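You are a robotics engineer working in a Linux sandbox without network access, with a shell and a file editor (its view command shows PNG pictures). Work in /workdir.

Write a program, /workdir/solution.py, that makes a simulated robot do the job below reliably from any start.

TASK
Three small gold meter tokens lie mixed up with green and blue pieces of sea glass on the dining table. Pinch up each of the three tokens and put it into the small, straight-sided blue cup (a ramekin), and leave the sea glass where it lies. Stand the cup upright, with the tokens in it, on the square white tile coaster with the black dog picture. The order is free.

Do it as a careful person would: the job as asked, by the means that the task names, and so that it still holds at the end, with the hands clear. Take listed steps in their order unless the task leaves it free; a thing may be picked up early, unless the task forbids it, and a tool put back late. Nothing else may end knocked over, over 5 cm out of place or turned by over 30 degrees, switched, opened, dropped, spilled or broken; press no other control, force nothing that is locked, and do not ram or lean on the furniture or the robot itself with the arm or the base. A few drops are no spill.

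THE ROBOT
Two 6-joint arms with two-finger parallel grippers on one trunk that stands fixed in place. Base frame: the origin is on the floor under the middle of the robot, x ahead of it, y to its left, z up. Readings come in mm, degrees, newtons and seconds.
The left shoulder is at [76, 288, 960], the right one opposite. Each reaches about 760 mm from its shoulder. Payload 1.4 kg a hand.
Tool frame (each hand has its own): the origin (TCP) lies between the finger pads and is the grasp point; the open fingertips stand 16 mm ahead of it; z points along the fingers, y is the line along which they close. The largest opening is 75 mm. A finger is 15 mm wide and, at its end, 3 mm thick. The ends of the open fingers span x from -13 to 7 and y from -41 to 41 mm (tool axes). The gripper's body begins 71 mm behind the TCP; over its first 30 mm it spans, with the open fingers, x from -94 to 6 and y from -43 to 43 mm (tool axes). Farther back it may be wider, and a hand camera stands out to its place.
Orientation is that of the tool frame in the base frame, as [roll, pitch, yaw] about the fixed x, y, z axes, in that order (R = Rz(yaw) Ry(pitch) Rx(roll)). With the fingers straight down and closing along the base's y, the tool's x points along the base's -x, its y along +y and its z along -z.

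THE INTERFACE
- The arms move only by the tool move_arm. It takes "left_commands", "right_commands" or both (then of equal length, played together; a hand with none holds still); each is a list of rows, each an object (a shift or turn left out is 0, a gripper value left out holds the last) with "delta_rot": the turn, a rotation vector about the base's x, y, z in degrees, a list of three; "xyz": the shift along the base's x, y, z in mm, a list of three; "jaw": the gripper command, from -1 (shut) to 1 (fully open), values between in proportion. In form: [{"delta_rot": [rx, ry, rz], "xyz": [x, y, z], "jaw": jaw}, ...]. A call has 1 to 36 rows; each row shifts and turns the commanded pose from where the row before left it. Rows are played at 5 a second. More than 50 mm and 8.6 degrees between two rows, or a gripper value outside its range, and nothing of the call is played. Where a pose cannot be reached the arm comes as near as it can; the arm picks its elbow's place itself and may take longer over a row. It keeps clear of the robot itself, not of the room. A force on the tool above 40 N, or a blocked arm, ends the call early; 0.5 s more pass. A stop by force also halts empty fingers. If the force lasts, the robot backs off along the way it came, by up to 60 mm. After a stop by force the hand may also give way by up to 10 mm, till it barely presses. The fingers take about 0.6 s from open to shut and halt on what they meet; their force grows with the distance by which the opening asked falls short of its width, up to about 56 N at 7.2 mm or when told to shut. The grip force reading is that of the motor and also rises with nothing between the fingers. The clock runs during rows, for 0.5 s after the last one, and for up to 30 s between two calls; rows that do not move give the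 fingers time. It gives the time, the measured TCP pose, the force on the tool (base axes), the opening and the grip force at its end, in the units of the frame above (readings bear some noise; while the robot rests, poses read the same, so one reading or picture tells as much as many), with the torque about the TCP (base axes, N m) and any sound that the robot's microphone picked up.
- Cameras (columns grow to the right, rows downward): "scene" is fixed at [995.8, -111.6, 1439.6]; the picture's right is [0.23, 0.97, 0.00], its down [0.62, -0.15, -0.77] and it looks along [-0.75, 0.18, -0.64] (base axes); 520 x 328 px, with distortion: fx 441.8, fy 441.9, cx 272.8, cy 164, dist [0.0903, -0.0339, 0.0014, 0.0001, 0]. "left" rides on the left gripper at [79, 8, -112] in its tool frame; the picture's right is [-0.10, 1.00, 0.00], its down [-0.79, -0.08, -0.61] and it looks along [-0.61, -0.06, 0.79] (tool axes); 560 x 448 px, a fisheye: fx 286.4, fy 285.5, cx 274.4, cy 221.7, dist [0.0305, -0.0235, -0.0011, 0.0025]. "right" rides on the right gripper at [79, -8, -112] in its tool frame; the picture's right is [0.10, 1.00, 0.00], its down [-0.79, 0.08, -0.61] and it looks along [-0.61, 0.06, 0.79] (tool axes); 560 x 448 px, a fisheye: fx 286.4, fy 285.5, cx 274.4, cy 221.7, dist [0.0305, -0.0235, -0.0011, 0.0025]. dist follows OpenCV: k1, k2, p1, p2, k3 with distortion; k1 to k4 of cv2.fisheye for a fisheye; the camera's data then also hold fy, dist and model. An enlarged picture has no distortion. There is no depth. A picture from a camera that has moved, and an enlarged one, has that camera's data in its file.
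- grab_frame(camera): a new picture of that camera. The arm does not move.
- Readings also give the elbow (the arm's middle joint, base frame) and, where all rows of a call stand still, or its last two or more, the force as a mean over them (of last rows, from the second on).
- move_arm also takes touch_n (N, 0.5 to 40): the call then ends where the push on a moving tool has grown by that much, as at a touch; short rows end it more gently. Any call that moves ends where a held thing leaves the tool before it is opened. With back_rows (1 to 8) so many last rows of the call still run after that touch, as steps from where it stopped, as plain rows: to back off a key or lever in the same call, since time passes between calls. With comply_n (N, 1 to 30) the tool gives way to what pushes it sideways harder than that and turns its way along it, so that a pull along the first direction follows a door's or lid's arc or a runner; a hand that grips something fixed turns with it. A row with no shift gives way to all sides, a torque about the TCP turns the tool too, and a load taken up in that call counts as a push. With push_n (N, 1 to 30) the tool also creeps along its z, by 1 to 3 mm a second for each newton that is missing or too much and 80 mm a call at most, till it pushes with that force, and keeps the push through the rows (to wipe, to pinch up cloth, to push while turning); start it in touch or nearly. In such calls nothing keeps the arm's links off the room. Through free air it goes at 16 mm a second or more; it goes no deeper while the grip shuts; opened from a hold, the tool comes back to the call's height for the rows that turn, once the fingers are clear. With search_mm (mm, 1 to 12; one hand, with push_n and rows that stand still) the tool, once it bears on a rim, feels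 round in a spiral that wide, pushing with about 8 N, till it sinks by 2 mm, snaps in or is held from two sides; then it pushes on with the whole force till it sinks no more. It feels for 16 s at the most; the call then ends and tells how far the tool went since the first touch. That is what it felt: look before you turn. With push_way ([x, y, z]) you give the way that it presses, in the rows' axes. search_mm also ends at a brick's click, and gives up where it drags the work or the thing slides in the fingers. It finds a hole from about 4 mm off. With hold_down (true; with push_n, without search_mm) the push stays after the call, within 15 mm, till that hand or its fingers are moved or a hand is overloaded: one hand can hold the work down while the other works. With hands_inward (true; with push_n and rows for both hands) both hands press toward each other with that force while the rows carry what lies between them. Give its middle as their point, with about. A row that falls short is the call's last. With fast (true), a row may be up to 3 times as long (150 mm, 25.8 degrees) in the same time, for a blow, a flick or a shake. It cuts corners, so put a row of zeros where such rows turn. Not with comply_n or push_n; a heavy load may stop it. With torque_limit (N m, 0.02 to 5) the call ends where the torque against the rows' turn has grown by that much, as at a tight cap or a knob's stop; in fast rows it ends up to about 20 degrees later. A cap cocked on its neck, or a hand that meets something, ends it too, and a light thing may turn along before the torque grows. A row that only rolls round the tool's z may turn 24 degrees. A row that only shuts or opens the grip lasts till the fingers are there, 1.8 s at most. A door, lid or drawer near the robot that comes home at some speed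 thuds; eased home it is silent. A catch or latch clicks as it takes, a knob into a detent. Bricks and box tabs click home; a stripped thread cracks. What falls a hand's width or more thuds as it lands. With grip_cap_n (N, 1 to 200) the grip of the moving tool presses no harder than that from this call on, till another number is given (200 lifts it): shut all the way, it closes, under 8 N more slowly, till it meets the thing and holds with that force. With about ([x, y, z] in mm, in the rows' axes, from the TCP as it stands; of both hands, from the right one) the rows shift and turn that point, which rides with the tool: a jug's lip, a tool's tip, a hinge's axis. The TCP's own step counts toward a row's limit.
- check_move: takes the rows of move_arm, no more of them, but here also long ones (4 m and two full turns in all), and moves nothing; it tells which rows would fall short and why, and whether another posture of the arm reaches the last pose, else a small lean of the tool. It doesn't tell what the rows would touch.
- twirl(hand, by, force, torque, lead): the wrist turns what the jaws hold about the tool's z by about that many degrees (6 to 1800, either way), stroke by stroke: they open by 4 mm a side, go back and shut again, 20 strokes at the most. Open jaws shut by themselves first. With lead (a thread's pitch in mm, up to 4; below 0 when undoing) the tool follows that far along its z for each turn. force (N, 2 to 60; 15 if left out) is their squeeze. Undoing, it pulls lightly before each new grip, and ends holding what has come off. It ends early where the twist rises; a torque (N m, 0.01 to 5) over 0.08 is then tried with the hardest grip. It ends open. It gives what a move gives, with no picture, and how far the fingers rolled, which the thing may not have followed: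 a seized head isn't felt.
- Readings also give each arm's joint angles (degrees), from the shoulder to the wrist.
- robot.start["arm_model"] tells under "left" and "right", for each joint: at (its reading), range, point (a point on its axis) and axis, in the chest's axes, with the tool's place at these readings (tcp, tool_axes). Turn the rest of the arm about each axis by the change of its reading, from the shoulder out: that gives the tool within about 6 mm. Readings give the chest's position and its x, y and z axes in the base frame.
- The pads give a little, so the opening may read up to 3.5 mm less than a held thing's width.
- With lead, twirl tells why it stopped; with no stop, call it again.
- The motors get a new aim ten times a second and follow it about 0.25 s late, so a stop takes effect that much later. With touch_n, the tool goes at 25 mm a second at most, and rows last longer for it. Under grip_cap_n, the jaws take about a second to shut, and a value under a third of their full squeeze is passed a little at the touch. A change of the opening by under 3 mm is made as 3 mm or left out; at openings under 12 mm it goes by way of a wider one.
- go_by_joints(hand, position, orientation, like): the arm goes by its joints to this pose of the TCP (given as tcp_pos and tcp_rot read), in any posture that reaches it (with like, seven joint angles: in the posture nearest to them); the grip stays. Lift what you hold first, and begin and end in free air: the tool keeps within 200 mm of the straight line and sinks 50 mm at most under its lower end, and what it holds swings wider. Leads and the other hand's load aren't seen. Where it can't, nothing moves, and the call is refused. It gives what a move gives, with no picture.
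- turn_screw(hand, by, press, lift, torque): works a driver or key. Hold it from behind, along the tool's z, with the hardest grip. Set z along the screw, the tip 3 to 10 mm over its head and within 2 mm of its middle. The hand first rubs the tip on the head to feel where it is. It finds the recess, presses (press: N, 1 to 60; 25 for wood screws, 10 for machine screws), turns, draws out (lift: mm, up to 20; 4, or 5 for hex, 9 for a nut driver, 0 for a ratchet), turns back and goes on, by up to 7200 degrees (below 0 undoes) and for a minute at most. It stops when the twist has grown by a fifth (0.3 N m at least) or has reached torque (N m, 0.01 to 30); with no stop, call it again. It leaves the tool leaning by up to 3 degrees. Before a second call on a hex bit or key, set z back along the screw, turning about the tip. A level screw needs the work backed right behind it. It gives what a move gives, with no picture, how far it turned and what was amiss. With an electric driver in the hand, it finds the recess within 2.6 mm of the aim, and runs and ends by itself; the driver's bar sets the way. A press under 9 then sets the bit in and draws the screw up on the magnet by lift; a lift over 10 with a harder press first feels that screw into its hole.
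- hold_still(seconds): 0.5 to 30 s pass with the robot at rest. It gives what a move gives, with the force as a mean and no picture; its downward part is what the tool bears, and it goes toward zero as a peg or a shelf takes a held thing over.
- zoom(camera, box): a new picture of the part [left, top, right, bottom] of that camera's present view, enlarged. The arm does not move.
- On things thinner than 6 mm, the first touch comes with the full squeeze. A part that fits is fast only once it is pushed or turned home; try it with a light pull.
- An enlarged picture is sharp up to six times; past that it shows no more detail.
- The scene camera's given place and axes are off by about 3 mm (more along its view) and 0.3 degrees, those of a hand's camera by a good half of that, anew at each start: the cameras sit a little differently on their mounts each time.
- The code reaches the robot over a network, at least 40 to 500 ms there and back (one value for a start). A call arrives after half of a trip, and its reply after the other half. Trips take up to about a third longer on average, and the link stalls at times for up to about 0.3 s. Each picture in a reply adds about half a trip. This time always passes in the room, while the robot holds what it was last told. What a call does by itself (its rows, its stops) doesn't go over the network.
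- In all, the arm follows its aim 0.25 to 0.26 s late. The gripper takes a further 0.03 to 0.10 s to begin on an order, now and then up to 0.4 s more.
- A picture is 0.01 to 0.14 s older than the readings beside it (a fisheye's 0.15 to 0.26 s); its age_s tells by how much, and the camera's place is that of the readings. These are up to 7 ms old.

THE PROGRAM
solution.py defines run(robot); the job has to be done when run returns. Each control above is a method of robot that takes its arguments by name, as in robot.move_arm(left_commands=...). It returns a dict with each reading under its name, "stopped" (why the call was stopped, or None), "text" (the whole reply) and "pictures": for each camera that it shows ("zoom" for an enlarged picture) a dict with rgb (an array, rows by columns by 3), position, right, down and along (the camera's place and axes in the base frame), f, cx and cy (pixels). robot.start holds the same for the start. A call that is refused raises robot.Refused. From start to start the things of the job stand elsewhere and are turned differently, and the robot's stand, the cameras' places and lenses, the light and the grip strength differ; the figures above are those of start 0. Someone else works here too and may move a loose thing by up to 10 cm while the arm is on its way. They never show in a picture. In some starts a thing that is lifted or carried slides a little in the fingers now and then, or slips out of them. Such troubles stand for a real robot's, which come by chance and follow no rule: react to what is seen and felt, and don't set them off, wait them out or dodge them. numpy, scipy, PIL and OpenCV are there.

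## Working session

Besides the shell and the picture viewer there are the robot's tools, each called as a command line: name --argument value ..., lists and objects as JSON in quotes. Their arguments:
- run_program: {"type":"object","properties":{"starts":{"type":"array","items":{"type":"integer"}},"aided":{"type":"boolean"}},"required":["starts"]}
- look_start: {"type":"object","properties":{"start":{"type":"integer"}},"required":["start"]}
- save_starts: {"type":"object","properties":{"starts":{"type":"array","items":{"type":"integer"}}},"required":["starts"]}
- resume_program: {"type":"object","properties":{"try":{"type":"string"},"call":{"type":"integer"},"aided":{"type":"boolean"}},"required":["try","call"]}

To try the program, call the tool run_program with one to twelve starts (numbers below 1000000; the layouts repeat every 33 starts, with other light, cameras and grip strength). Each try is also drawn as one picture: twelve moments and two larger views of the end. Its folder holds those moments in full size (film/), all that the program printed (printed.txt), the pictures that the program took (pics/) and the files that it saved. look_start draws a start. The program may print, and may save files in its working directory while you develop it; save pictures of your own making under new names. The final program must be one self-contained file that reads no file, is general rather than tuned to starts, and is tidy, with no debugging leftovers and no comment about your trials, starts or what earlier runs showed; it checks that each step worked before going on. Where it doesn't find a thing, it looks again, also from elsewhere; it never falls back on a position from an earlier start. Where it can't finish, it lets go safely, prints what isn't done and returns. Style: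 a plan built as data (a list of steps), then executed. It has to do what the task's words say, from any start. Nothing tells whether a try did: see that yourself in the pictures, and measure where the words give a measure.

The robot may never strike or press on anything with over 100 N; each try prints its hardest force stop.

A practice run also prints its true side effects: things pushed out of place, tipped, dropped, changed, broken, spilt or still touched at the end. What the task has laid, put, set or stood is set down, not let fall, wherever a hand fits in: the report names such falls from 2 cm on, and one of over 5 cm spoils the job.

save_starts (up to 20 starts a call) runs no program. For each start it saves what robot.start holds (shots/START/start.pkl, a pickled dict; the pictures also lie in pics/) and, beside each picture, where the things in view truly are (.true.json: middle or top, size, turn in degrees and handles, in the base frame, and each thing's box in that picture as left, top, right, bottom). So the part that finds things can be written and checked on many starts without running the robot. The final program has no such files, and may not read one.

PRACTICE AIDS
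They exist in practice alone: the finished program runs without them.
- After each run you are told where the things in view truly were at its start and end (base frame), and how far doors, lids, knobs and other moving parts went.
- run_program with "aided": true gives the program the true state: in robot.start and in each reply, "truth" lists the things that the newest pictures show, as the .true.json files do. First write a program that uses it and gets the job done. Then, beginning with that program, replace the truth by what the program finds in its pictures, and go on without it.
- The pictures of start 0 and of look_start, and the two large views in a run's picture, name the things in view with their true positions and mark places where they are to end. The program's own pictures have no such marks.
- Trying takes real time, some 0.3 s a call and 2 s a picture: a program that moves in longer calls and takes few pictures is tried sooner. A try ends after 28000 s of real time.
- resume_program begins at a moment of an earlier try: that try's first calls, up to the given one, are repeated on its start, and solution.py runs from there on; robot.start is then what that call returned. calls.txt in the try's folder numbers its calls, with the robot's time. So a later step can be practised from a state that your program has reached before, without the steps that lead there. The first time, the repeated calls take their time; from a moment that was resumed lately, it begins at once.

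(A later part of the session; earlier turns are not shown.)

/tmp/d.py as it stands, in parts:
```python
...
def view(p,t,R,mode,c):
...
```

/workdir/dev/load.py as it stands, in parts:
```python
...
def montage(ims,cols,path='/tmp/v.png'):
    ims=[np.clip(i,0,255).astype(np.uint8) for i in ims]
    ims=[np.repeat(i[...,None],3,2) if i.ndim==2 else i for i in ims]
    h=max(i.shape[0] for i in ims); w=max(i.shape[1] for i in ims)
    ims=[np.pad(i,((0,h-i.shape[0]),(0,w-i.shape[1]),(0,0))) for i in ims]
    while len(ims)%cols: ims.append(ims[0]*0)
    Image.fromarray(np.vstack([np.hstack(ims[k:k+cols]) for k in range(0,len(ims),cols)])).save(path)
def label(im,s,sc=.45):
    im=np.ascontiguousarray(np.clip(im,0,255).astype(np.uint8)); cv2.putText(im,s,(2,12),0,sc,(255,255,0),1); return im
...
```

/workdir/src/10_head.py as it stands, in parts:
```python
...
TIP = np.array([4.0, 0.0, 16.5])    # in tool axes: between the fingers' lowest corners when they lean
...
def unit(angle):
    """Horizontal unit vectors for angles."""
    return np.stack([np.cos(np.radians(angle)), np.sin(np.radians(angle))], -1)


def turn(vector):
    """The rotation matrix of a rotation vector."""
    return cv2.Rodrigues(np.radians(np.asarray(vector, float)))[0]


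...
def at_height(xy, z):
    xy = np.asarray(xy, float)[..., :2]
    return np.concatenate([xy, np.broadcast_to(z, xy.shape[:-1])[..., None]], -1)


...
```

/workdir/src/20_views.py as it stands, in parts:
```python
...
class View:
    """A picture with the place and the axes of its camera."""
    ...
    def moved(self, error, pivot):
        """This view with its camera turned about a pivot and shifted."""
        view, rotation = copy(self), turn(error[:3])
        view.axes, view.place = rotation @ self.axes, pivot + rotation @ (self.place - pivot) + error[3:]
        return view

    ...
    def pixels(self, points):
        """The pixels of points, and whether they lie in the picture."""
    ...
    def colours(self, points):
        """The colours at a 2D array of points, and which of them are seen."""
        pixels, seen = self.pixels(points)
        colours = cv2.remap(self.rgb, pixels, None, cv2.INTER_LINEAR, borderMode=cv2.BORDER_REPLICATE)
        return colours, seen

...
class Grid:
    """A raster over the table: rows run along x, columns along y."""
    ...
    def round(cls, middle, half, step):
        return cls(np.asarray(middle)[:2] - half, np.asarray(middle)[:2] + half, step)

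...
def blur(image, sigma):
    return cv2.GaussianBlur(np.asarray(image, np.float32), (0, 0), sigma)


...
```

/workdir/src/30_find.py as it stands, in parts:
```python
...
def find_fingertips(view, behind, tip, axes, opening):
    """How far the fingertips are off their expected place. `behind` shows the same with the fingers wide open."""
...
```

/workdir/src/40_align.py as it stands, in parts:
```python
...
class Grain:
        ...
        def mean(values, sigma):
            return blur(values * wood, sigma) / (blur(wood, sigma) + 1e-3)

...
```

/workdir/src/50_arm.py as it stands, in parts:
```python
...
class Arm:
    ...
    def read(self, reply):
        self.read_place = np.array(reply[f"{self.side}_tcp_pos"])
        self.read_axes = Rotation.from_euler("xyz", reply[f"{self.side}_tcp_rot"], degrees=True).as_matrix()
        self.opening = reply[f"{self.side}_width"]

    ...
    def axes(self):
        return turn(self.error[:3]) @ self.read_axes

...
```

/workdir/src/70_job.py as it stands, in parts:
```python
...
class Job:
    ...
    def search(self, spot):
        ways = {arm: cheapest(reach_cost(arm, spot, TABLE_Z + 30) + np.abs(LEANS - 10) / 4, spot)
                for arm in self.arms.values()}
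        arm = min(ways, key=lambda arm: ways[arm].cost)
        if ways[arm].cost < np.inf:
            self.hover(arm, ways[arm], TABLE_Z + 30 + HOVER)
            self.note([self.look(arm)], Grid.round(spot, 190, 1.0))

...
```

```bash
cd /workdir; cat dev/exp7.py; cat dev/tail.py; cat dev/pin.py; cat dev/sum.py; cat dev/ed.py; cat dev/build.sh; ls runs | tail -20
```

```text
CAP,DOWN=12,0
def run(robot):
    s='right'
    def go(rows,**k):
        r=robot.move_arm(**{s+'_commands':rows},**k); print(r[s+'_tcp_pos'],r[s+'_width'],r[s+'_finger_force'],r[s+'_wrist_force'][2],(r['stopped'] or '')[:50])
    print(robot.start[s+'_tcp_pos'] if s+'_tcp_pos' in robot.start else '')
    if DOWN: go([{'xyz':[0,0,-DOWN/2]}]*2+[{}])
    go([{'jaw':-1},{},{}],grip_cap_n=CAP)
    go([{'xyz':[0,0,10]}]*6+[{}])


# ---- development wrapper
import pickle as _pk, traceback as _tb, sys as _sys
class _Log:
    def __init__(s,robot):
        s.r=robot; s.log=[('start',{},robot.start)]; s.start=robot.start; s.Refused=robot.Refused
    def __getattr__(s,n):
        f=getattr(s.r,n)
        def g(**k):
            out=f(**k); s.log.append((n,k,out)); return out
        return g
_N=[]; _R=[None]; _VIEWS=[]
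def _f(x):
    if isinstance(x,np.ndarray): return str(np.round(x,1).tolist()) if x.size<7 else 'y%.0f l%.1f r%.1f'%(np.degrees(np.arctan2(-x[0,1],x[1,1])),np.degrees(np.arctan2(-x[2,0],-x[2,2])),np.degrees(np.arcsin(x[2,1])))
    if isinstance(x,(list,tuple)): return '('+' '.join(_f(y) for y in x)+')'
    if isinstance(x,Coaster): return 'co'+_f(x.middle)+'@%d'%x.angle
    if isinstance(x,Arm): return x.side
    if isinstance(x,(float,np.floating)): return '%.2f'%x
    return str(x) if isinstance(x,(str,int,bool,np.bool_,type(None))) else '.'
def _n(*a): _N.append('%d '%(len(_R[0].log)-1)+' '.join(_f(x) for x in a))
def _wrap(owner,name,pre=None,post=None):
    f=getattr(owner,name) if owner else globals()[name]
    def g(*a,**k):
        if pre: pre(*a,**k)
        out=f(*a,**k)
        if post: post(out,*a,**k)
        return out
    setattr(owner,name,g) if owner else globals().__setitem__(name,g)
for _x in ('pinch_token','lay_token_in_cup','grip_cup','stand_cup','survey','let_go','search'):
    _wrap(Job,_x,pre=lambda s,*a,_x=_x:_n('==',_x,*a))
for _x in ('settle','touch_down','travel','carry','rise','slide'):
    if hasattr(Arm,_x): _wrap(Arm,_x,pre=lambda s,*a,_x=_x,**k:_n(' >',_x,*a[:2]))
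def _read(o,s,r):
    _n('    tip',s.tip,s.axes,'lag',s.read_place-getattr(s,'aim',[s.read_place])[0],'F',np.round(r[s.side+'_wrist_force']),'w',s.opening,r[s.side+'_finger_force'],r['stopped'] or '',*[k for k in r if 'reach' in k or 'sound' in k or 'heard' in k])
_wrap(Arm,'read',post=_read)
_wrap(Grain,'align',post=lambda o,*a:_n('  align',o[0],o[1]))
_wrap(Job,'look',post=lambda o,s,arm:_VIEWS.append((len(_R[0].log)-1,o.place,o.axes,arm.tip,arm.axes)))
for _x in ('find_cup','find_coaster','find_tokens','holds_gold','find_token_rim','find_fingertips'):
    _wrap(None,_x,post=lambda o,*a,_x=_x,**k:_n('  ',_x,o))
_wrap(Trouble,'__init__',pre=lambda s,*a:_n('!!!!',*a))
_run=run
def run(robot):
    _R[0]=_Log(robot)
    try: _run(_R[0])
    except Exception: _N.append(_tb.format_exc()); print(_tb.format_exc()[-600:])
    finally:
        open('notes.txt','w').write('\n'.join(_N)+'\n'); _pk.dump(_R[0].log,open('log.pkl','wb')); _pk.dump(_VIEWS,open('views.pkl','wb'))
# one line per landing: target->landing error (along, across), lag, after nearly shut, measured off, shut shift
import sys,glob,re,numpy as np
P=lambda l:np.array(eval(re.search(r'\[.*?\]',l).group()))
for d in sorted(sum([glob.glob('/workdir/runs/%s*'%a) for a in sys.argv[1:]],[])):
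    L=open(d+'/notes.txt').read().split('\n'); cur=''
    for i,l in enumerate(L):
        if '== ' in l: cur=l
        if '> touch_down' in l and 'pinch' in cur:
            g=P(l); j=i+1; T=[]
            while ' tip ' in L[j]: T.append(L[j]); j+=1
            yaw=float(re.search(r' y(\S+)',l).group(1)); u=np.array([np.cos(np.radians(yaw)),np.sin(np.radians(yaw))]); v=np.array([-u[1],u[0]])
            f=lambda p:'(%4.1f %4.1f)'%(p[:2]@u,p[:2]@v)
            s='%s %3s %s %s'%(d.split('start')[-1],l.split()[0],cur.split()[3][0],' '.join(l.split()[-3:-1]))
            if len(T)<2: print(s,L[j][:60]); continue
            s+=' n%d z%4.1f land%s lag%s dith%s'%(len(T)-1,P(T[-1])[2]-g[2],f(P(T[-2])-g),f(P(T[-2].split('lag')[1])),f(P(T[-1])-P(T[-2])))
            if 'rim [' in L[j]:
                s+=' tip-tok'+f(P(T[-1])-P(L[j])); w=float(re.search(r' w (\S+)',L[j+1]).group(1))
                if w<33:
                    k=j
                    while '==' not in L[k] and '!!!!' not in L[k]: k+=1
                    s+=' SHUT%s w%.1f %s'%(f(P(L[j+1])-P(T[-1])),w,L[k][:50] if '!!!!' in L[k] else 'ok')
            else: s+=' '+L[j+1][:60]
            print(s)
import sys,glob,re,numpy as np
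for d in sorted(glob.glob('/workdir/runs/%s_start*'%sys.argv[1]),key=lambda d:int(d.split('start')[-1])):
    L=open(d+'/notes.txt').read().split('\n')
    fits=[float(l.split()[-1]) for l in L if ' align ' in l]
    print(d.split('/')[-1],'calls',L[-2].split()[0],'minfit %.2f'%min(fits,default=0),'search',sum('== search' in l for l in L),[l for l in L if '!!!!' in l or 'Error' in l or 'reach' in l][:6])
def sub(p,a,b,new):
    p='/workdir/src/'+p; s=open(p).read(); i=s.index(a); j=s.index(b,i); open(p,'w').write(s[:i]+new+s[j:])
def rep(p,a,new):
    p='/workdir/src/'+p; s=open(p).read(); assert s.count(a)==1,(a,s.count(a)); open(p,'w').write(s.replace(a,new))
cd /workdir
if [ "$1" = final ]; then cat src/*.py > solution.py; else cat src/*.py dev/tail.py > solution.py; fi
python -c "import solution" && wc -l solution.py
012_start108
012_start109
012_start110
012_start112
012_start113
013_start105
013_start107
013_start110
013_start2
014_start114
014_start116
014_start118
014_start119
014_start120
014_start121
014_start122
014_start123
014_start128
014_start129
015_start121
```

```bash
cd /workdir; python dev/pin.py 014 | cut -c1-190; python dev/sum.py 014
```

```text
114  29 l y-35 l15.0 n5 z 0.9 land(-0.5  0.0) lag( 1.4  1.5) dith( 2.2 -1.0) tip-tok( 2.4 -1.7)
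114  44 l y-35 l15.0 n6 z 0.8 land( 1.1 -0.6) lag( 3.5  0.7) dith(-0.1 -0.8) tip-tok( 0.3 -2.2) SHUT( 1.0  0.1) w22.8 ok
114  81 l y-25 l15.0 n5 z 0.1 land(-0.7 -0.4) lag( 1.1  1.2) dith( 0.6 -0.7) tip-tok( 0.4 -2.0) SHUT( 0.6 -0.1) w22.8 ok
114 115 l y-5 l15.0 n6 z-0.5 land(-0.7  0.2) lag( 2.4 -0.6) dith( 0.2 -0.4) tip-tok(-0.6 -0.8) SHUT( 1.1  0.1) w22.8 ok
116  17 r y25 l15.0 n5 z 0.4 land(-2.5 -0.3) lag( 0.2 -0.3) dith( 0.3 -0.0) tip-tok(-5.2  0.6)
116  32 r y25 l15.0 n6 z 0.5 land( 0.5  0.2) lag( 2.8  0.5) dith( 0.3 -1.5) tip-tok( 0.2 -0.7) SHUT( 0.5 -0.3) w22.9 ok
116  69 r y25 l25.0 n6 z 1.1 land( 1.9  0.7) lag( 3.3 -0.3) dith( 0.6  0.1) tip-tok( 1.9  0.0) SHUT( 3.6  1.1) w23.7 ok
116 112 l y-75 l25.0 n5 z 0.9 land(-0.1  0.3) lag( 2.5  1.1) dith( 0.0 -0.3) tip-tok(-1.8  2.0)
116 128 l y-75 l25.0 n4 z 1.3 land(-2.7 -2.1) lag(-1.4 -0.8) dith( 1.4  1.2) tip-tok(-1.8  0.2) SHUT( 3.4  3.4) w22.6 ok
118  33 l y-35 l15.0 n5 z-0.4 land(-3.1  0.2) lag( 0.2  1.5) dith( 0.5 -1.1) tip-tok(-5.5 -0.8)
118  48 l y-35 l15.0 n5 z-0.3 land(-1.4  0.1) lag( 1.0  1.0) dith( 0.4 -1.7) tip-tok(-1.8 -1.3) SHUT( 0.8  1.1) w23.5 ok
118  83 l y-25 l15.0 n6 z-1.5 land( 0.7  0.9) lag( 3.2  0.2) dith( 0.5 -0.6) tip-tok(-2.8  2.0) SHUT(-0.1  0.3) w22.8 ok
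118 120 l y-15 l25.0 n7 z-1.3 land( 1.6  1.7) lag( 3.3 -0.1) dith( 0.5 -1.7) tip-tok(-1.5 -0.9) SHUT( 2.3  0.9) w22.8 ok
119  19 r y35 l20.0 n6 z-4.0 land(-0.8  0.8) lag( 2.5  0.1) dith( 1.8  0.5) tip-tok(-4.6  1.8)
119  35 r y35 l20.0 n3 z 1.7 land( 2.1 -1.7) lag( 2.8  2.1) dith( 0.4  0.1) tip-tok( 9.7 -1.0)
119  47 r y35 l20.0 n9 z-4.2 land( 1.5  0.0) lag( 2.7 -0.9) dith( 0.5  0.7) tip-tok(-4.7 -0.6)
119  68 r y35 l20.0 n7 z-3.9 land(-0.1  0.8) lag( 2.8 -0.7) dith( 0.3  0.5) tip-tok(-0.0  0.3) SHUT( 0.6  0.2) w22.8 ok
119 113 l y-25 l20.0 n6 z-1.0 land(-0.2 -0.6) lag( 3.1 -2.0) dith( 0.2  1.4) tip-tok(-2.8 -0.5)
119 130 l y-25 l20.0 n6 z-0.6 land(-1.5  0.2) lag( 2.2 -2.4) dith( 0.2  0.9) tip-tok(-1.0  0.9) SHUT( 0.7  0.1) w22.8 ok
119 171 r y45 l25.0 n8 z-4.4 land( 0.6 -0.3) lag( 3.0  0.4) dith( 0.2 -0.2) tip-tok(-3.2 -1.1)
119 190 r y45 l25.0 n7 z-4.0 land( 0.8  0.2) lag( 2.4 -1.1) dith( 0.4  0.4) tip-tok( 1.3 -1.6) SHUT( 0.3 -0.0) w22.8 ok
120  17 r y5 l15.0 n6 z-1.4 land( 0.1 -0.0) lag( 3.1  1.6) dith( 0.5  0.5) tip-tok(-5.2  0.7)
120  33 r y5 l15.0 n6 z-1.4 land( 0.5 -0.1) lag( 2.7  2.6) dith( 0.4  0.4) tip-tok( 0.3  0.8) SHUT( 0.4  0.2) w22.8 ok
120  67 l y-5 l15.0 n5 z 2.5 land(-0.8  0.5) lag( 2.7  0.3) dith( 0.5  0.0) tip-tok( 1.4 -1.6)
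120  82 l y-5 l15.0 n5 z 2.2 land(-1.3  1.5) lag( 0.8  0.2) dith( 0.5 -1.3) tip-tok(-1.9 -0.7) SHUT( 0.5 -0.3) w23.8 ok
120 117 l y-25 l20.0 n6 z-1.0 land( 0.4 -0.0) lag( 2.3  0.1) dith( 0.7  1.0) tip-tok(-1.9  0.5) SHUT( 2.4 -0.7) w22.8 ok
120 157 r y25 l25.0 n6 z-1.5 land( 0.4  0.1) lag( 3.3 -1.0) dith( 0.7  0.2) tip-tok(-1.0  1.0) SHUT( 4.5  0.4) w23.2 ok
121  19 r y5 l15.0 n7 z-5.9 land( 0.1  0.2) lag( 4.0 -0.5) dith( 0.4  1.4) tip-tok(-6.2  0.8)
121  36 r y5 l15.0 n7 z-6.0 land( 0.9  0.3) lag( 0.9  3.5) dith( 0.0  0.0) tip-tok(-1.8  2.4) SHUT( 0.2  0.2) w23.4 ok
121  76 r y-5 l20.0 n7 z-6.4 land(-0.7  0.3) lag( 2.7  0.6) dith( 0.5  0.9) tip-tok(-7.0 -0.4)
121  93 r y-5 l20.0 n7 z-6.2 land( 0.3 -0.1) lag( 0.2  3.2) dith( 0.2  0.2) tip-tok(-0.5  2.3) SHUT( 2.8  1.6) w0.0 103 !!!! the right arm was stopped in row 1 (right
121 123 r y65 l15.0 n7 z-6.7 land( 1.2 -0.3) lag( 3.3 -1.0) dith( 0.4 -1.5) tip-tok(-4.8 -2.8)
121 140 r y65 l15.0 n7 z-6.7 land( 0.1  0.0) lag( 1.8 -1.8) dith( 0.2  0.2) tip-tok(-1.7 -1.9) SHUT( 0.1 -0.2) w22.8 ok
121 184 l y-25 l25.0 n6 z-1.9 land( 1.0 -0.1) lag( 1.7 -1.0) dith( 0.3 -0.6) tip-tok(-1.4  0.2) SHUT( 1.8  0.3) w23.6 ok
122  18 l y-65 l10.0 n6 z-0.7 land( 0.8  0.3) lag( 2.8  0.8) dith( 0.2 -1.2) tip-tok(-1.6 -1.5) SHUT( 0.2  0.1) w22.8 ok
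122  54 l y-45 l20.0 n5 z 0.9 land(-0.1 -0.4) lag( 2.8 -0.3) dith( 0.2 -1.5) tip-tok(-3.2 -1.1)
122  68 l y-45 l20.0 n5 z 0.8 land( 0.7 -0.3) lag( 1.6  1.4) dith( 0.1 -1.3) tip-tok( 0.4 -1.1) SHUT( 0.2 -1.3) w22.8 ok
122 108 r y25 l25.0 n4 z 1.2 land(-2.4  0.9) lag( 0.0 -1.8) dith( 0.5  0.9) tip-tok(-2.6  0.4)
122 122 r y25 l25.0 n5 z 1.3 land( 1.5  0.6) lag( 2.4 -0.6) dith( 0.4  1.4) tip-tok( 2.0  2.4) SHUT(-0.1 -0.5) w23.4 ok
123  18 r y35 l15.0 n6 z-0.9 land( 0.1 -0.6) lag( 2.9  0.3) dith( 0.5  0.0) tip-tok(-1.4 -1.1) SHUT( 0.4  0.4) w23.2 ok
123  54 r y35 l20.0 n6 z-1.2 land( 0.3 -1.5) lag( 2.4  2.1) dith( 0.9 -0.0) tip-tok( 0.4 -1.5) SHUT( 1.1  0.4) w23.2 ok
123  96 l y-25 l25.0 n4 z 1.9 land(-1.9 -1.9) lag(-1.6 -1.6) dith( 4.0  0.1) tip-tok(-1.9 -1.8)
123 109 l y-25 l25.0 n3 z 1.4 land(-0.9 -0.4) lag(-1.5 -0.9) dith( 0.3 -0.5) tip-tok(-0.5 -0.8) SHUT( 1.6 -0.4) w23.0 ok
128  17 r y15 l15.0 n6 z-0.4 land(-0.3  1.1) lag( 1.5  1.8) dith( 0.1  0.2) tip-tok(-1.9  1.5) SHUT( 0.5 -0.2) w22.9 ok
128  55 r y45 l20.0 n6 z-0.8 land( 1.6 -0.2) lag( 3.2 -2.6) dith( 0.0  0.3) tip-tok(-0.6  0.1) SHUT( 2.8  0.4) w23.1 ok
128 102 l y-15 l15.0 n6 z-2.9 land( 0.9  0.1) lag( 2.9  0.3) dith( 0.3 -0.4) tip-tok(-3.5 -0.4)
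128 118 l y-15 l15.0 n6 z-2.8 land(-0.8 -0.3) lag( 1.7  0.2) dith( 0.3 -0.1) tip-tok(-1.6  0.3) SHUT( 0.8 -0.9) w23.8 ok
129  17 l y-25 l15.0 n6 z-0.8 land(-0.3 -1.0) lag( 2.9 -1.2) dith( 0.4 -0.1) tip-tok(-1.2 -1.7) SHUT( 0.6  0.4) w23.7 ok
129  55 l y-15 l20.0 n6 z-2.0 land( 0.2 -0.0) lag( 2.5 -0.3) dith( 0.1  0.7) tip-tok(-2.3  0.7)
129  71 l y-15 l20.0 n6 z-1.9 land( 1.2 -0.4) lag( 2.9 -0.3) dith( 0.3  0.6) tip-tok( 1.4  1.7) SHUT( 2.9 -0.3) w22.8 ok
129 113 r y25 l25.0 n6 z-0.2 land(-0.1  0.6) lag( 3.7  1.8) dith( 0.7  0.6) tip-tok( 1.1  1.7) SHUT( 3.5  0.7) w22.8 ok
014_start114 calls 183 minfit 0.40 search 4 []
014_start116 calls 193 minfit 0.39 search 0 []
014_start118 calls 190 minfit 0.40 search 4 []
014_start119 calls 254 minfit 0.43 search 0 []
014_start120 calls 220 minfit 0.40 search 0 ['50 !!!! the right arm was stopped in row 4 (right hand): the held thing left the tool; the commanded pose is now the measured one']
014_start121 calls 252 minfit 0.29 search 1 ['103 !!!! the right arm was stopped in row 1 (right hand): the held thing left the tool; the commanded pose is now the measured one']
014_start122 calls 188 minfit 0.35 search 0 []
014_start123 calls 174 minfit 0.39 search 0 []
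014_start128 calls 185 minfit 0.45 search 0 []
014_start129 calls 184 minfit 0.39 search 0 []
```

```bash
cd /workdir; sed -n '/^7[0-9] /,/^11[0-9] /p' runs/014_start121/notes.txt | cut -c1-150 | head -80
```

```text
70     tip [458.2, -30.3, 815.4] y-5 l20.5 r-0.1 lag [-70.9, 11.3, -6.7] F [4.0, 4.0, -1.0] w 31.20 0.00 
71   align [0.5, 3.5, -2.8, 4.7, -6.3, -12.1] 0.53
71    find_coaster co[476.3, -168.6]@39
71    find_cup [530.3, -38.6, 750.0]
71    find_tokens ([455.3, -30.6] [539.3, 38.4])
72     tip [462.0, -33.9, 818.2] y-5 l21.0 r-0.9 lag [1.3, -1.0, -5.5] F [3.0, 1.0, -1.0] w 36.10 0.00 
72  > settle [455.3, -30.6, 810.0] y-5 l20.0 r-0.0
73     tip [454.3, -32.9, 809.9] y-5 l19.9 r-0.7 lag [-6.0, -0.1, -13.7] F [2.0, 0.0, -1.0] w 36.10 0.10 
73  > settle [457.8, -28.9, 772.0] y-5 l20.0 r-0.0
74     tip [461.0, -26.3, 784.7] y-5 l21.2 r0.9 lag [6.5, 3.0, -30.8] F [1.0, 0.0, 1.0] w 36.10 0.10 
75     tip [456.7, -29.0, 769.9] y-5 l20.0 r0.1 lag [-0.8, -3.2, -7.7] F [-0.0, -1.0, 1.0] w 36.10 0.10 
76    find_token_rim [454.3, -30.1, 750.0]
76  > touch_down [454.1, -30.1, 750.0] y-5 l20.0 r-0.0
77     tip [455.4, -29.1, 760.2] y-5 l20.1 r0.2 lag [0.7, -1.0, -4.6] F [-0.0, 1.0, 1.0] w 36.10 0.10 
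78     tip [453.3, -30.6, 754.7] y-5 l19.8 r-0.1 lag [1.3, -1.4, 1.9] F [-1.0, -1.0, 1.0] w 36.10 0.00 
79     tip [453.2, -30.0, 751.4] y-5 l19.8 r-0.1 lag [2.5, 0.1, 2.8] F [-0.0, -0.0, 2.0] w 36.10 0.10 
80     tip [453.5, -29.9, 747.5] y-5 l19.8 r-0.1 lag [2.8, 0.2, 2.9] F [0.0, -1.0, 2.0] w 36.10 0.00 
81     tip [453.5, -29.9, 744.4] y-5 l19.8 r-0.1 lag [2.8, 0.2, 3.8] F [0.0, -1.0, 2.0] w 36.10 0.00 
82     tip [453.5, -29.7, 744.2] y-5 l19.8 r-0.1 lag [2.8, 0.4, 7.6] F [0.0, 0.0, 4.0] w 35.90 0.10 
83     tip [453.4, -29.7, 743.9] y-5 l19.8 r-0.1 lag [2.7, 0.4, 11.3] F [-1.0, -1.0, 6.0] w 35.90 0.10 
84     tip [454.0, -28.8, 743.6] y-5 l19.9 r0.2 lag [3.2, 1.2, 15.0] F [-2.0, -1.0, 6.0] w 28.70 1.50 
85    find_token_rim [461.0, -29.0, 743.6]
86     tip [454.3, -27.8, 743.8] y-5 l19.9 r0.4 lag [3.5, 2.1, 15.2] F [-2.0, -1.0, 5.0] w 35.50 0.20 
86  > rise 780.00
87     tip [453.9, -28.1, 744.5] y-5 l19.8 r0.3 lag [3.2, 1.9, 15.9] F [-2.0, -4.0, 0.0] w 35.50 0.00 
88     tip [449.8, -31.4, 745.0] y-5 l18.9 r-0.6 lag [-0.6, -1.2, 4.4] F [2.0, 1.0, -1.0] w 35.50 0.00 
89     tip [453.0, -29.2, 757.7] y-5 l19.8 r0.1 lag [2.0, 0.6, 5.1] F [4.0, 2.0, -1.0] w 35.50 0.10 
90     tip [453.0, -29.0, 766.9] y-5 l19.6 r-0.0 lag [-2.1, -2.5, 2.3] F [0.0, 0.0, -1.0] w 35.50 0.10 
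91     tip [455.0, -28.5, 779.5] y-5 l20.0 r0.3 lag [-1.4, -3.3, 2.8] F [2.0, 0.0, -1.0] w 35.50 0.10 
91  > settle [463.2, -27.3, 772.0] y-5 l20.0 r-0.0
92     tip [465.8, -22.4, 785.0] y-5 l21.2 r1.3 lag [7.8, 1.4, -3.7] F [-5.0, -3.0, 0.0] w 35.50 0.10 
93     tip [462.7, -25.4, 772.7] y-5 l20.0 r0.3 lag [-3.1, -2.6, -8.5] F [-3.0, -0.0, 1.0] w 35.50 0.10 
93  > touch_down [460.7, -29.0, 750.0] y-5 l20.0 r-0.0
94     tip [461.9, -27.7, 763.3] y-5 l20.0 r0.1 lag [-1.7, -0.3, -4.8] F [-1.0, 1.0, 1.0] w 35.50 0.10 
95     tip [460.8, -28.5, 756.1] y-5 l20.0 r0.1 lag [-0.8, 2.5, -0.0] F [-1.0, 1.0, 2.0] w 35.50 0.00 
96     tip [460.1, -29.2, 751.0] y-5 l19.9 r-0.0 lag [-0.4, 3.2, 2.2] F [-1.0, -1.0, 2.0] w 35.50 0.10 
97     tip [461.0, -29.4, 748.5] y-5 l20.1 r0.1 lag [0.5, 2.9, 3.7] F [-0.0, -0.0, 2.0] w 35.50 0.00 
98     tip [461.1, -29.3, 744.4] y-5 l20.1 r0.1 lag [0.6, 3.0, 3.6] F [-0.0, 1.0, 1.0] w 35.50 0.00 
99     tip [461.0, -29.1, 744.0] y-5 l20.1 r0.1 lag [0.5, 3.2, 7.2] F [-2.0, -0.0, 4.0] w 35.50 0.10 
100     tip [461.0, -29.1, 743.8] y-5 l20.1 r0.1 lag [0.5, 3.2, 11.0] F [-2.0, -1.0, 6.0] w 35.50 0.10 
101     tip [461.2, -28.9, 743.8] y-5 l20.1 r0.1 lag [0.7, 3.4, 15.0] F [-2.0, -1.0, 5.0] w 28.10 0.70 
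102    find_token_rim [461.5, -31.2, 743.8]
103     tip [464.1, -27.5, 744.9] y-5 l20.8 r0.1 lag [3.4, 4.8, 16.1] F [2.0, 1.0, -0.0] w 0.00 3.70 stopped in row 1 (right hand): the held thing lef
103 !!!! the right arm was stopped in row 1 (right hand): the held thing left the tool; the commanded pose is now the measured one
103 == let_go
104     tip [462.4, -38.9, 745.3] y-5 l20.2 r-2.1 lag [-1.5, -10.7, 0.3] F [1.0, -1.0, 2.0] w 30.80 0.20 
104  > rise 818.00
105     tip [461.1, -36.8, 746.2] y-5 l19.8 r-1.6 lag [-2.7, -8.8, 1.2] F [2.0, 0.0, -2.0] w 31.00 0.00 
106     tip [462.3, -33.9, 759.2] y-5 l20.3 r-1.2 lag [-1.7, -6.0, 2.2] F [0.0, 0.0, -2.0] w 31.00 0.00 
107     tip [461.8, -37.2, 770.2] y-5 l20.2 r-1.9 lag [-3.3, -7.2, 1.2] F [1.0, -0.0, -2.0] w 31.00 0.00 
108     tip [462.2, -38.1, 783.4] y-5 l20.0 r-2.0 lag [-3.0, -3.3, 2.5] F [-1.0, -1.0, -1.0] w 31.00 0.10 
109     tip [462.4, -39.3, 793.8] y-5 l20.0 r-2.3 lag [-3.4, -2.8, 0.9] F [-0.0, 0.0, -2.0] w 31.00 0.10 
110     tip [462.6, -38.8, 806.7] y-5 l20.3 r-2.3 lag [-3.4, -1.5, 1.8] F [1.0, -0.0, -2.0] w 31.00 0.10 
```

```bash
cd /workdir; cat dev/load.py; cat > dev/t20.py <<'E'
import sys,pickle,numpy as np,cv2
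sys.path.insert(0,'/workdir')
ims=[]
import re
for run,call in [a.split(':') for a in sys.argv[1:]]:
    log=pickle.load(open(f'/workdir/runs/{run}/log.pkl','rb'))
    i=int(call)
    while log[i][0]!='zoom': i+=1
    p=log[i][2]['pictures']['zoom']; im=np.ascontiguousarray(p['rgb']).astype(np.uint8)
    im=cv2.resize(im,(450,450)); cv2.putText(im,f'{run} {i}',(5,20),0,0.6,(255,255,0),2); ims.append(im)
while len(ims)%3: ims.append(ims[0]*0)
cv2.imwrite('/tmp/v.png',np.vstack([np.hstack(ims[i:i+3]) for i in range(0,len(ims),3)])[...,::-1])
E
python dev/t20.py 014_start121:93 014_start120:157 014_start116:69 014_start122:122 014_start119:190 014_start119:68
```

```text
import glob,pickle,numpy as np,cv2,json
from PIL import Image
np.set_printoptions(precision=1,suppress=True,linewidth=200)
for _f in sorted(glob.glob('/workdir/src/*.py')): exec(compile(open(_f).read(),_f,'exec'))
def truth(log,name):
    T={}
    for n,k,o in log:
        for t in o.get('truth',[]):
            if t['name']==name: T[tuple(t['centre'])]=t
    return list(T.values())
def scene_views(log): return [View(o['pictures']['zoom']) for n,k,o in log if n=='zoom' and k['camera']=='scene']
def montage(ims,cols,path='/tmp/v.png'):
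    ims=[np.clip(i,0,255).astype(np.uint8) for i in ims]
    ims=[np.repeat(i[...,None],3,2) if i.ndim==2 else i for i in ims]
    h=max(i.shape[0] for i in ims); w=max(i.shape[1] for i in ims)
    ims=[np.pad(i,((0,h-i.shape[0]),(0,w-i.shape[1]),(0,0))) for i in ims]
    while len(ims)%cols: ims.append(ims[0]*0)
    Image.fromarray(np.vstack([np.hstack(ims[k:k+cols]) for k in range(0,len(ims),cols)])).save(path)
def label(im,s,sc=.45):
    im=np.ascontiguousarray(np.clip(im,0,255).astype(np.uint8)); cv2.putText(im,s,(2,12),0,sc,(255,255,0),1); return im
def hand_views(run):
    log=pickle.load(open(run+'/log.pkl','rb')); out={}
    for i,place,axes,tip,ax in pickle.load(open(run+'/views.pkl','rb')):
        v=View(log[i][2]['pictures'][log[i][1]['camera']]); v.place,v.axes,v.tip,v.tool=place,axes,tip,ax; out[i]=v
    return log,out
def scene_at(log,i):
    V=[]
    while log[i][0]=='zoom': V.append(View(log[i][2]['pictures']['zoom'])); i-=1
    return V
```

View /tmp/v.png

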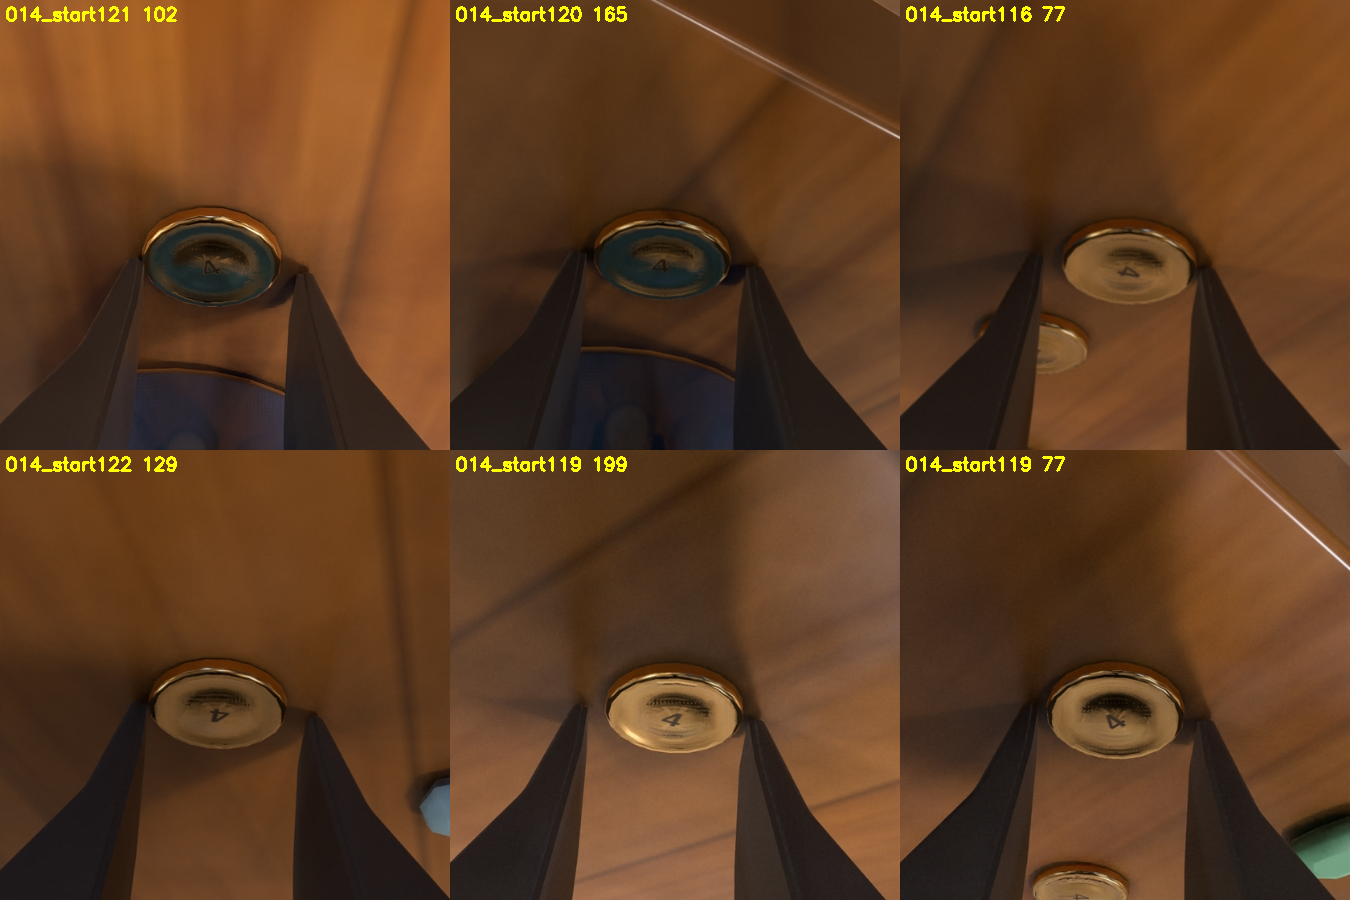

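```bash
cd /workdir; cat > dev/t21.py <<'E'
exec(open('dev/load.py').read())
import sys,re
ims=[]
for run,call in [a.split(':') for a in sys.argv[1:]]:
    log=pickle.load(open(f'/workdir/runs/{run}/log.pkl','rb'))
    L=open(f'runs/{run}/notes.txt').read().split('\n')
    i=int(call)
    while log[i][0]!='zoom': i+=1
    side=log[i][1]['camera']
    P=lambda l:np.array(eval(re.search(r'\[.*?\]',l).group()))
    err=[P(l) for l in L if ' align ' in l and int(l.split()[0])<i][-1]
    tip=[P(l) for l in L if ' tip ' in l and int(l.split()[0])<i][-1]
    tok=[P(l) for l in L if 'rim [' in l and int(l.split()[0])==i][-1]
    r=log[i-1][2]; place=np.array(r[side+'_tcp_pos']); ax=turn(err[:3])@Rotation.from_euler('xyz',r[side+'_tcp_rot'],degrees=True).as_matrix()
    v=View(log[i][2]['pictures']['zoom']).moved(err,place)
    im=np.ascontiguousarray(v.rgb.astype(np.uint8)); S=900/im.shape[0]; im=cv2.resize(im,None,fx=S,fy=S)
    def dots(p,c):
        for q in (v.pixels(np.array(p))[0]+.5)*S-.5: cv2.circle(im,(int(q[0]),int(q[1])),1,c,-1)
    ring=at_height(tok[:2]+12.3*unit(np.arange(0,360,10)),tok[2])
    dots(ring,(255,0,0)); dots(ring+[0,0,3],(0,255,0)); dots([tok],(255,0,0)); dots([tok+[0,0,3]],(0,255,0))
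    w=r[side+'_width']
    corners = np.array([(-22, 0, 0), (-8, 0, 16.5), (4.5, 0, 16.5), (4.5, 2, 16.5), (5, 6.3, -10)])
    o=np.linspace(corners[:-1],corners[1:],12).reshape(-1,3)+[0,w/2,0]
    for m in (1,-1): dots(tip+(o*[1,m,1]-TIP)@ax.T,(255,255,255))
    ims.append(label(im[330:720,180:700],f'{run} {i}'))
montage(ims,3)
E
python dev/t21.py 014_start121:93 014_start120:157 014_start116:69 014_start122:122 014_start119:190 014_start119:68
```

```text
(no output)
```

View /tmp/v.png

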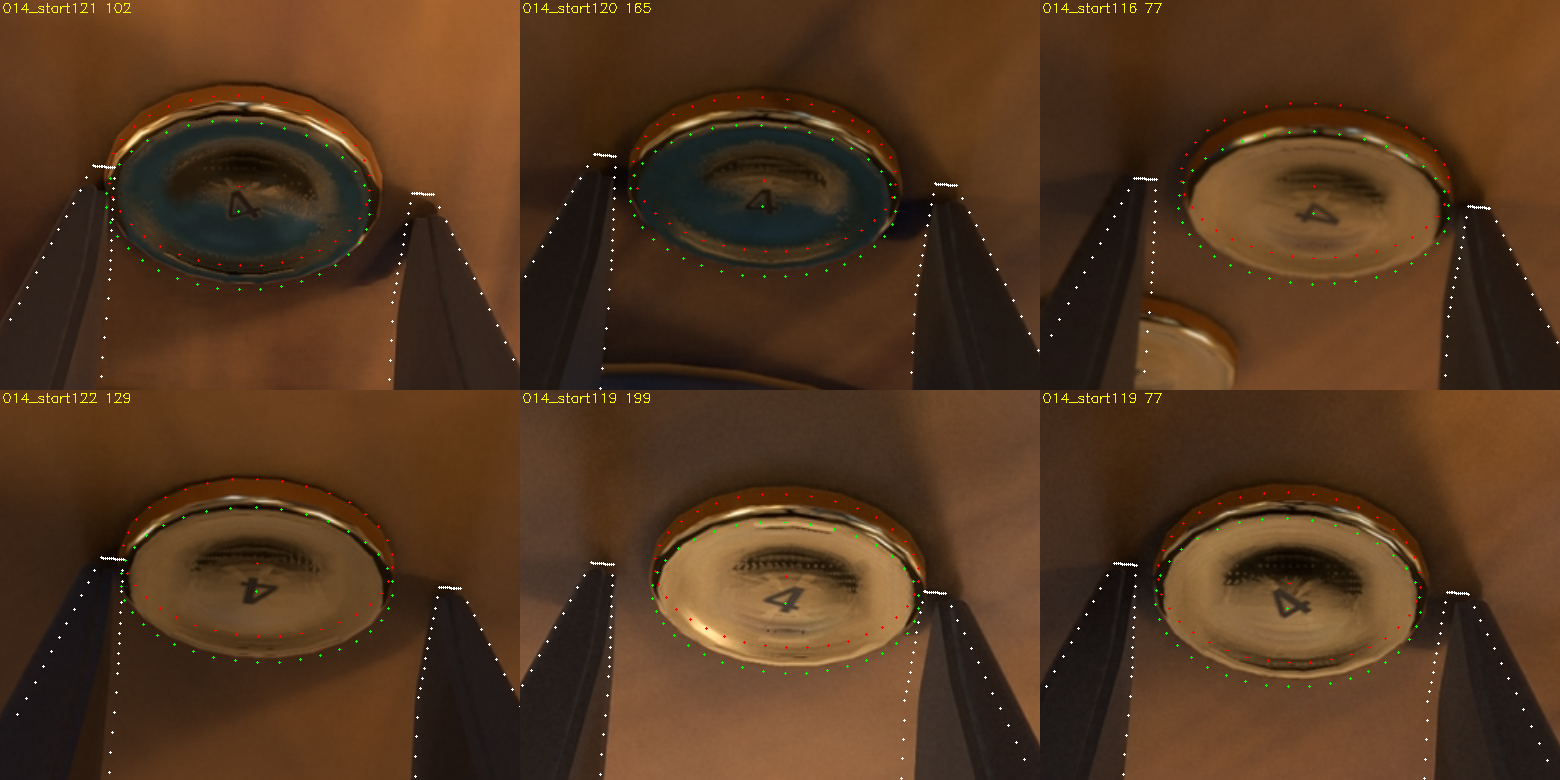

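```bash
cd /workdir; cat > dev/t22.py <<'E'
exec(open('dev/load.py').read())
import sys,re
def cals(run):
    log=pickle.load(open(f'{run}/log.pkl','rb'))
    L=open(f'{run}/notes.txt').read().split('\n')
    for l in L:
        if 'find_fingertips' in l:
            i=int(l.split()[0]); side=log[i][1]['camera']; r=log[i-1][2]
            place=np.array(r[side+'_tcp_pos']); ax=Rotation.from_euler('xyz',r[side+'_tcp_rot'],degrees=True).as_matrix()
            yield run.split('start')[-1]+side[0],View(log[i][2]['pictures']['zoom']),View(log[i-2][2]['pictures']['zoom']),place+ax@TIP,ax,r[side+'_width'],log
def draw(v,tip,ax,w,name,crop=np.s_[330:630,200:680]):
    im=np.ascontiguousarray(np.clip(v.rgb*1.5,0,255).astype(np.uint8)); S=900/im.shape[0]; im=cv2.resize(im,None,fx=S,fy=S)
    corners = np.array([(-22, 0, 0), (-8, 0, 16.5), (4.5, 0, 16.5), (4.5, 2, 16.5), (5, 6.3, -10)])
    o=np.linspace(corners[:-1],corners[1:],12).reshape(-1,3)+[0,w/2,0]
    for m in (1,-1):
        for q in (v.pixels(tip+(o*[1,m,1]-TIP)@ax.T)[0]+.5)*S-.5: cv2.circle(im,(int(q[0]),int(q[1])),1,(255,255,255),-1)
    return label(im[crop],name)
if __name__=='__main__':
    ims=[]
    for run in sys.argv[1:]:
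        for name,v,b,tip,ax,w,log in cals('runs/'+run):
            d=find_fingertips(v,b,tip,ax,w)
            ims.append(draw(v,tip+d,ax,w,f'{name} {w} {d@v.axes}'))
    montage(ims,3)
E
python dev/t22.py 014_start121 014_start120 014_start116 014_start122 014_start119 014_start129
```

```text
(no output)
```

View /tmp/v.png

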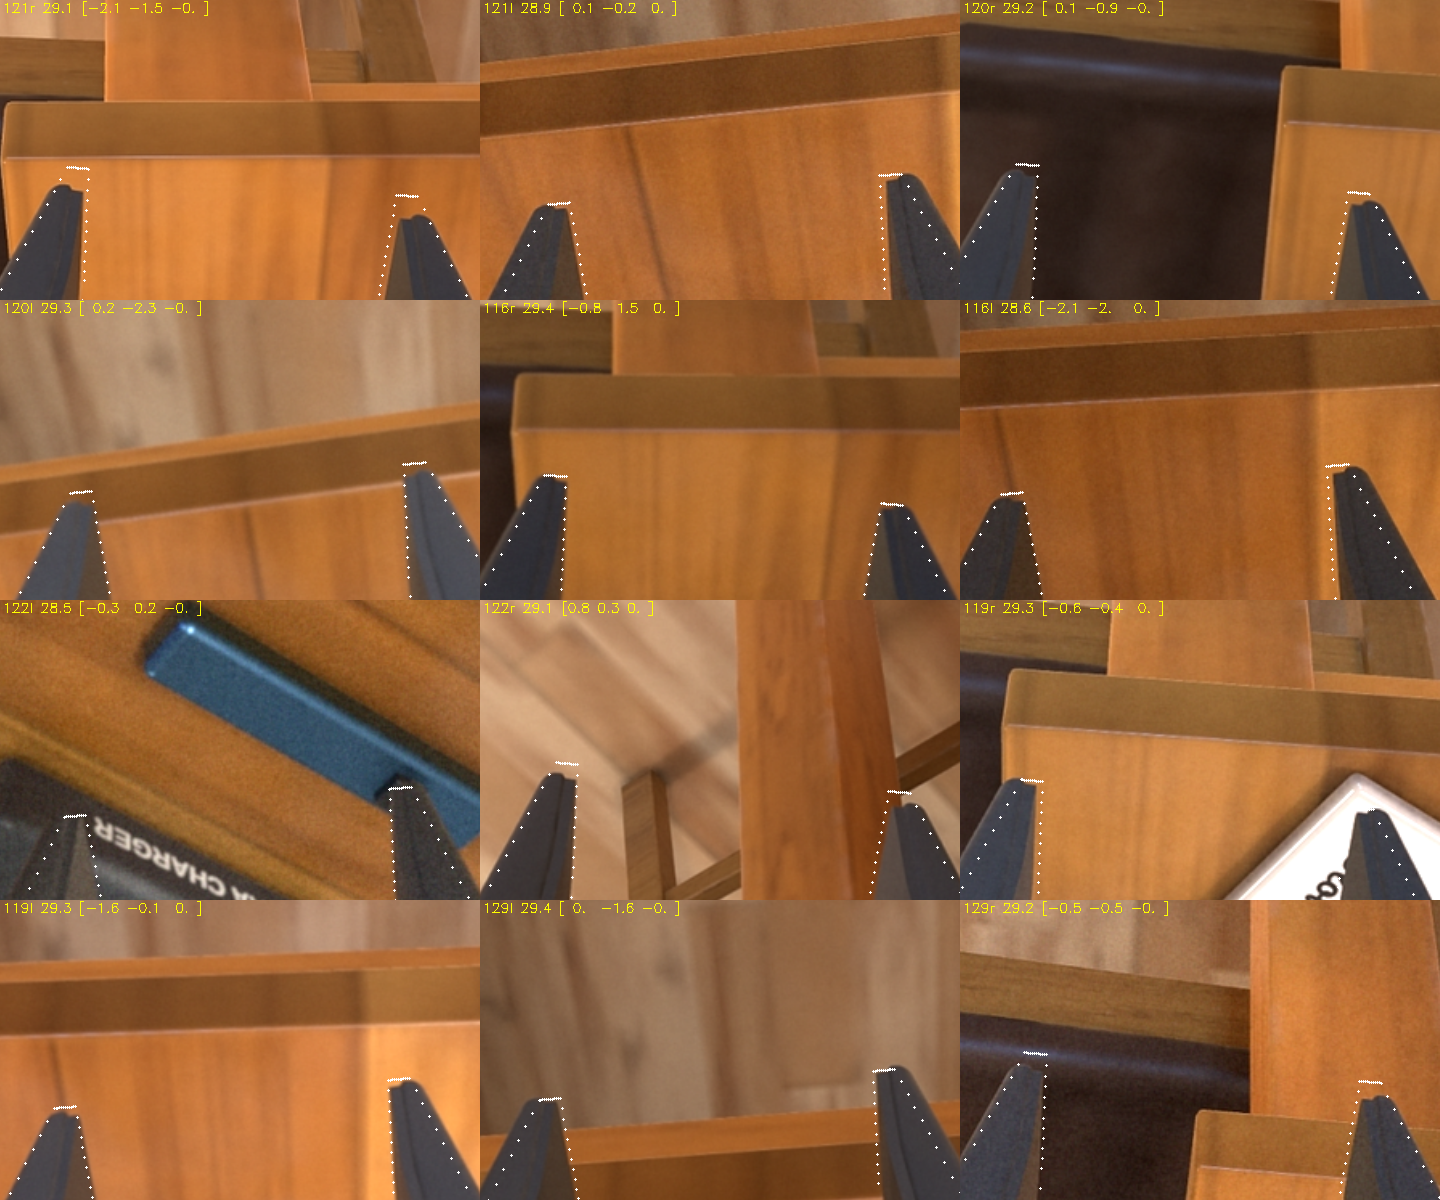

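```bash
cd /workdir; cat > dev/t23.py <<'E'
exec(open('dev/t22.py').read().split("if __name__")[0])
C=[c[:6] for run in sorted(glob.glob('runs/014_start*')) for c in cals(run)]
def fit(view, behind, tip, axes, opening,t0,t1,b0,b1,d=0.5):
    corners = np.array([(-22, b1, 0), (-8, b0, 16.5), (4.5, 0, 16.5), (4.5, t0, 16.5), (5, t1, -10)])
    outward = np.array([(0, -d, 0), (0, -d, 0), (d, 0, .6*d), (0, d, 0)])
    outline = np.linspace(corners[:-1], corners[1:], 12)[1:-1] + [0, opening / 2, 0]
    shifts = Grid.round((0, 0), 5, 0.1).xy.reshape(-1, 1, 2) @ view.axes.T[:2]
    covered = copy(view)
    covered.rgb = np.minimum(np.abs(blur(np.log((view.rgb + 8) / (behind.rgb + 8)), 1)).max(-1), 0.3)
    found = []
    for mirror in ([1, 1, 1], [1, -1, 1]):
        outside, inside = (covered.colours(tip + shifts + ((outline + way * outward) * mirror - TIP).reshape(-1, 3) @ axes.T)[0] for way in (1, -1))
        s=(inside - outside).mean(1); found.append([*(shifts[s.argmax(), 0]@view.axes)[:2],s.max()])
    return np.array(found)
if __name__=='__main__':
  for t0,t1 in [(2,6.3),(2.5,6.3),(3,6.3),(3,7.3),(2.5,7.3),(3.5,7.3),(3,8.3),(3.5,6.3)]:
    F=np.array([fit(*c[1:],t0,t1,0,0,.35) for c in C[::2]])
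    print(t0,t1,'score %.3f'%F[...,2].mean(),'dv between fingers %.2f'%np.abs(F[:,0,1]-F[:,1,1]).mean(),F[...,1].mean(1))
E
time python dev/t23.py
```

```text
2 6.3 score 0.162 dv between fingers 1.27 [-2.8  1.5 -0.1 -0.4 -0.3 -1.4  0.1  1.1 -1.4 -1.7]
2.5 6.3 score 0.161 dv between fingers 1.04 [-2.8  1.4  0.6 -0.5 -0.3 -1.4  1.1  2.  -1.5 -1.8]
3 6.3 score 0.171 dv between fingers 0.23 [-2.   1.4  0.6 -0.6 -0.3  0.  -0.9  2.1 -1.6 -1.8]
3 7.3 score 0.205 dv between fingers 0.20 [-1.9  1.4  0.7 -0.6 -0.3 -0.  -0.5  2.7 -1.5 -1.8]
2.5 7.3 score 0.192 dv between fingers 0.21 [-2.   1.3  0.7 -0.6 -0.3 -0.1 -0.5  2.4 -1.5 -1.9]
3.5 7.3 score 0.200 dv between fingers 0.15 [-1.9  1.5  0.8 -0.6 -0.2  0.1  0.   2.8 -1.4 -1.7]
3 8.3 score 0.188 dv between fingers 0.20 [-1.8  1.5  0.8 -0.4 -0.2  0.1  0.4  3.  -1.4 -1.7]
3.5 6.3 score 0.175 dv between fingers 0.22 [-1.9  1.4  0.8 -0.6 -0.3  0.1 -0.4  2.8 -1.4 -1.7]
real	0m8.841s
user	0m7.207s
sys	0m1.928s
```

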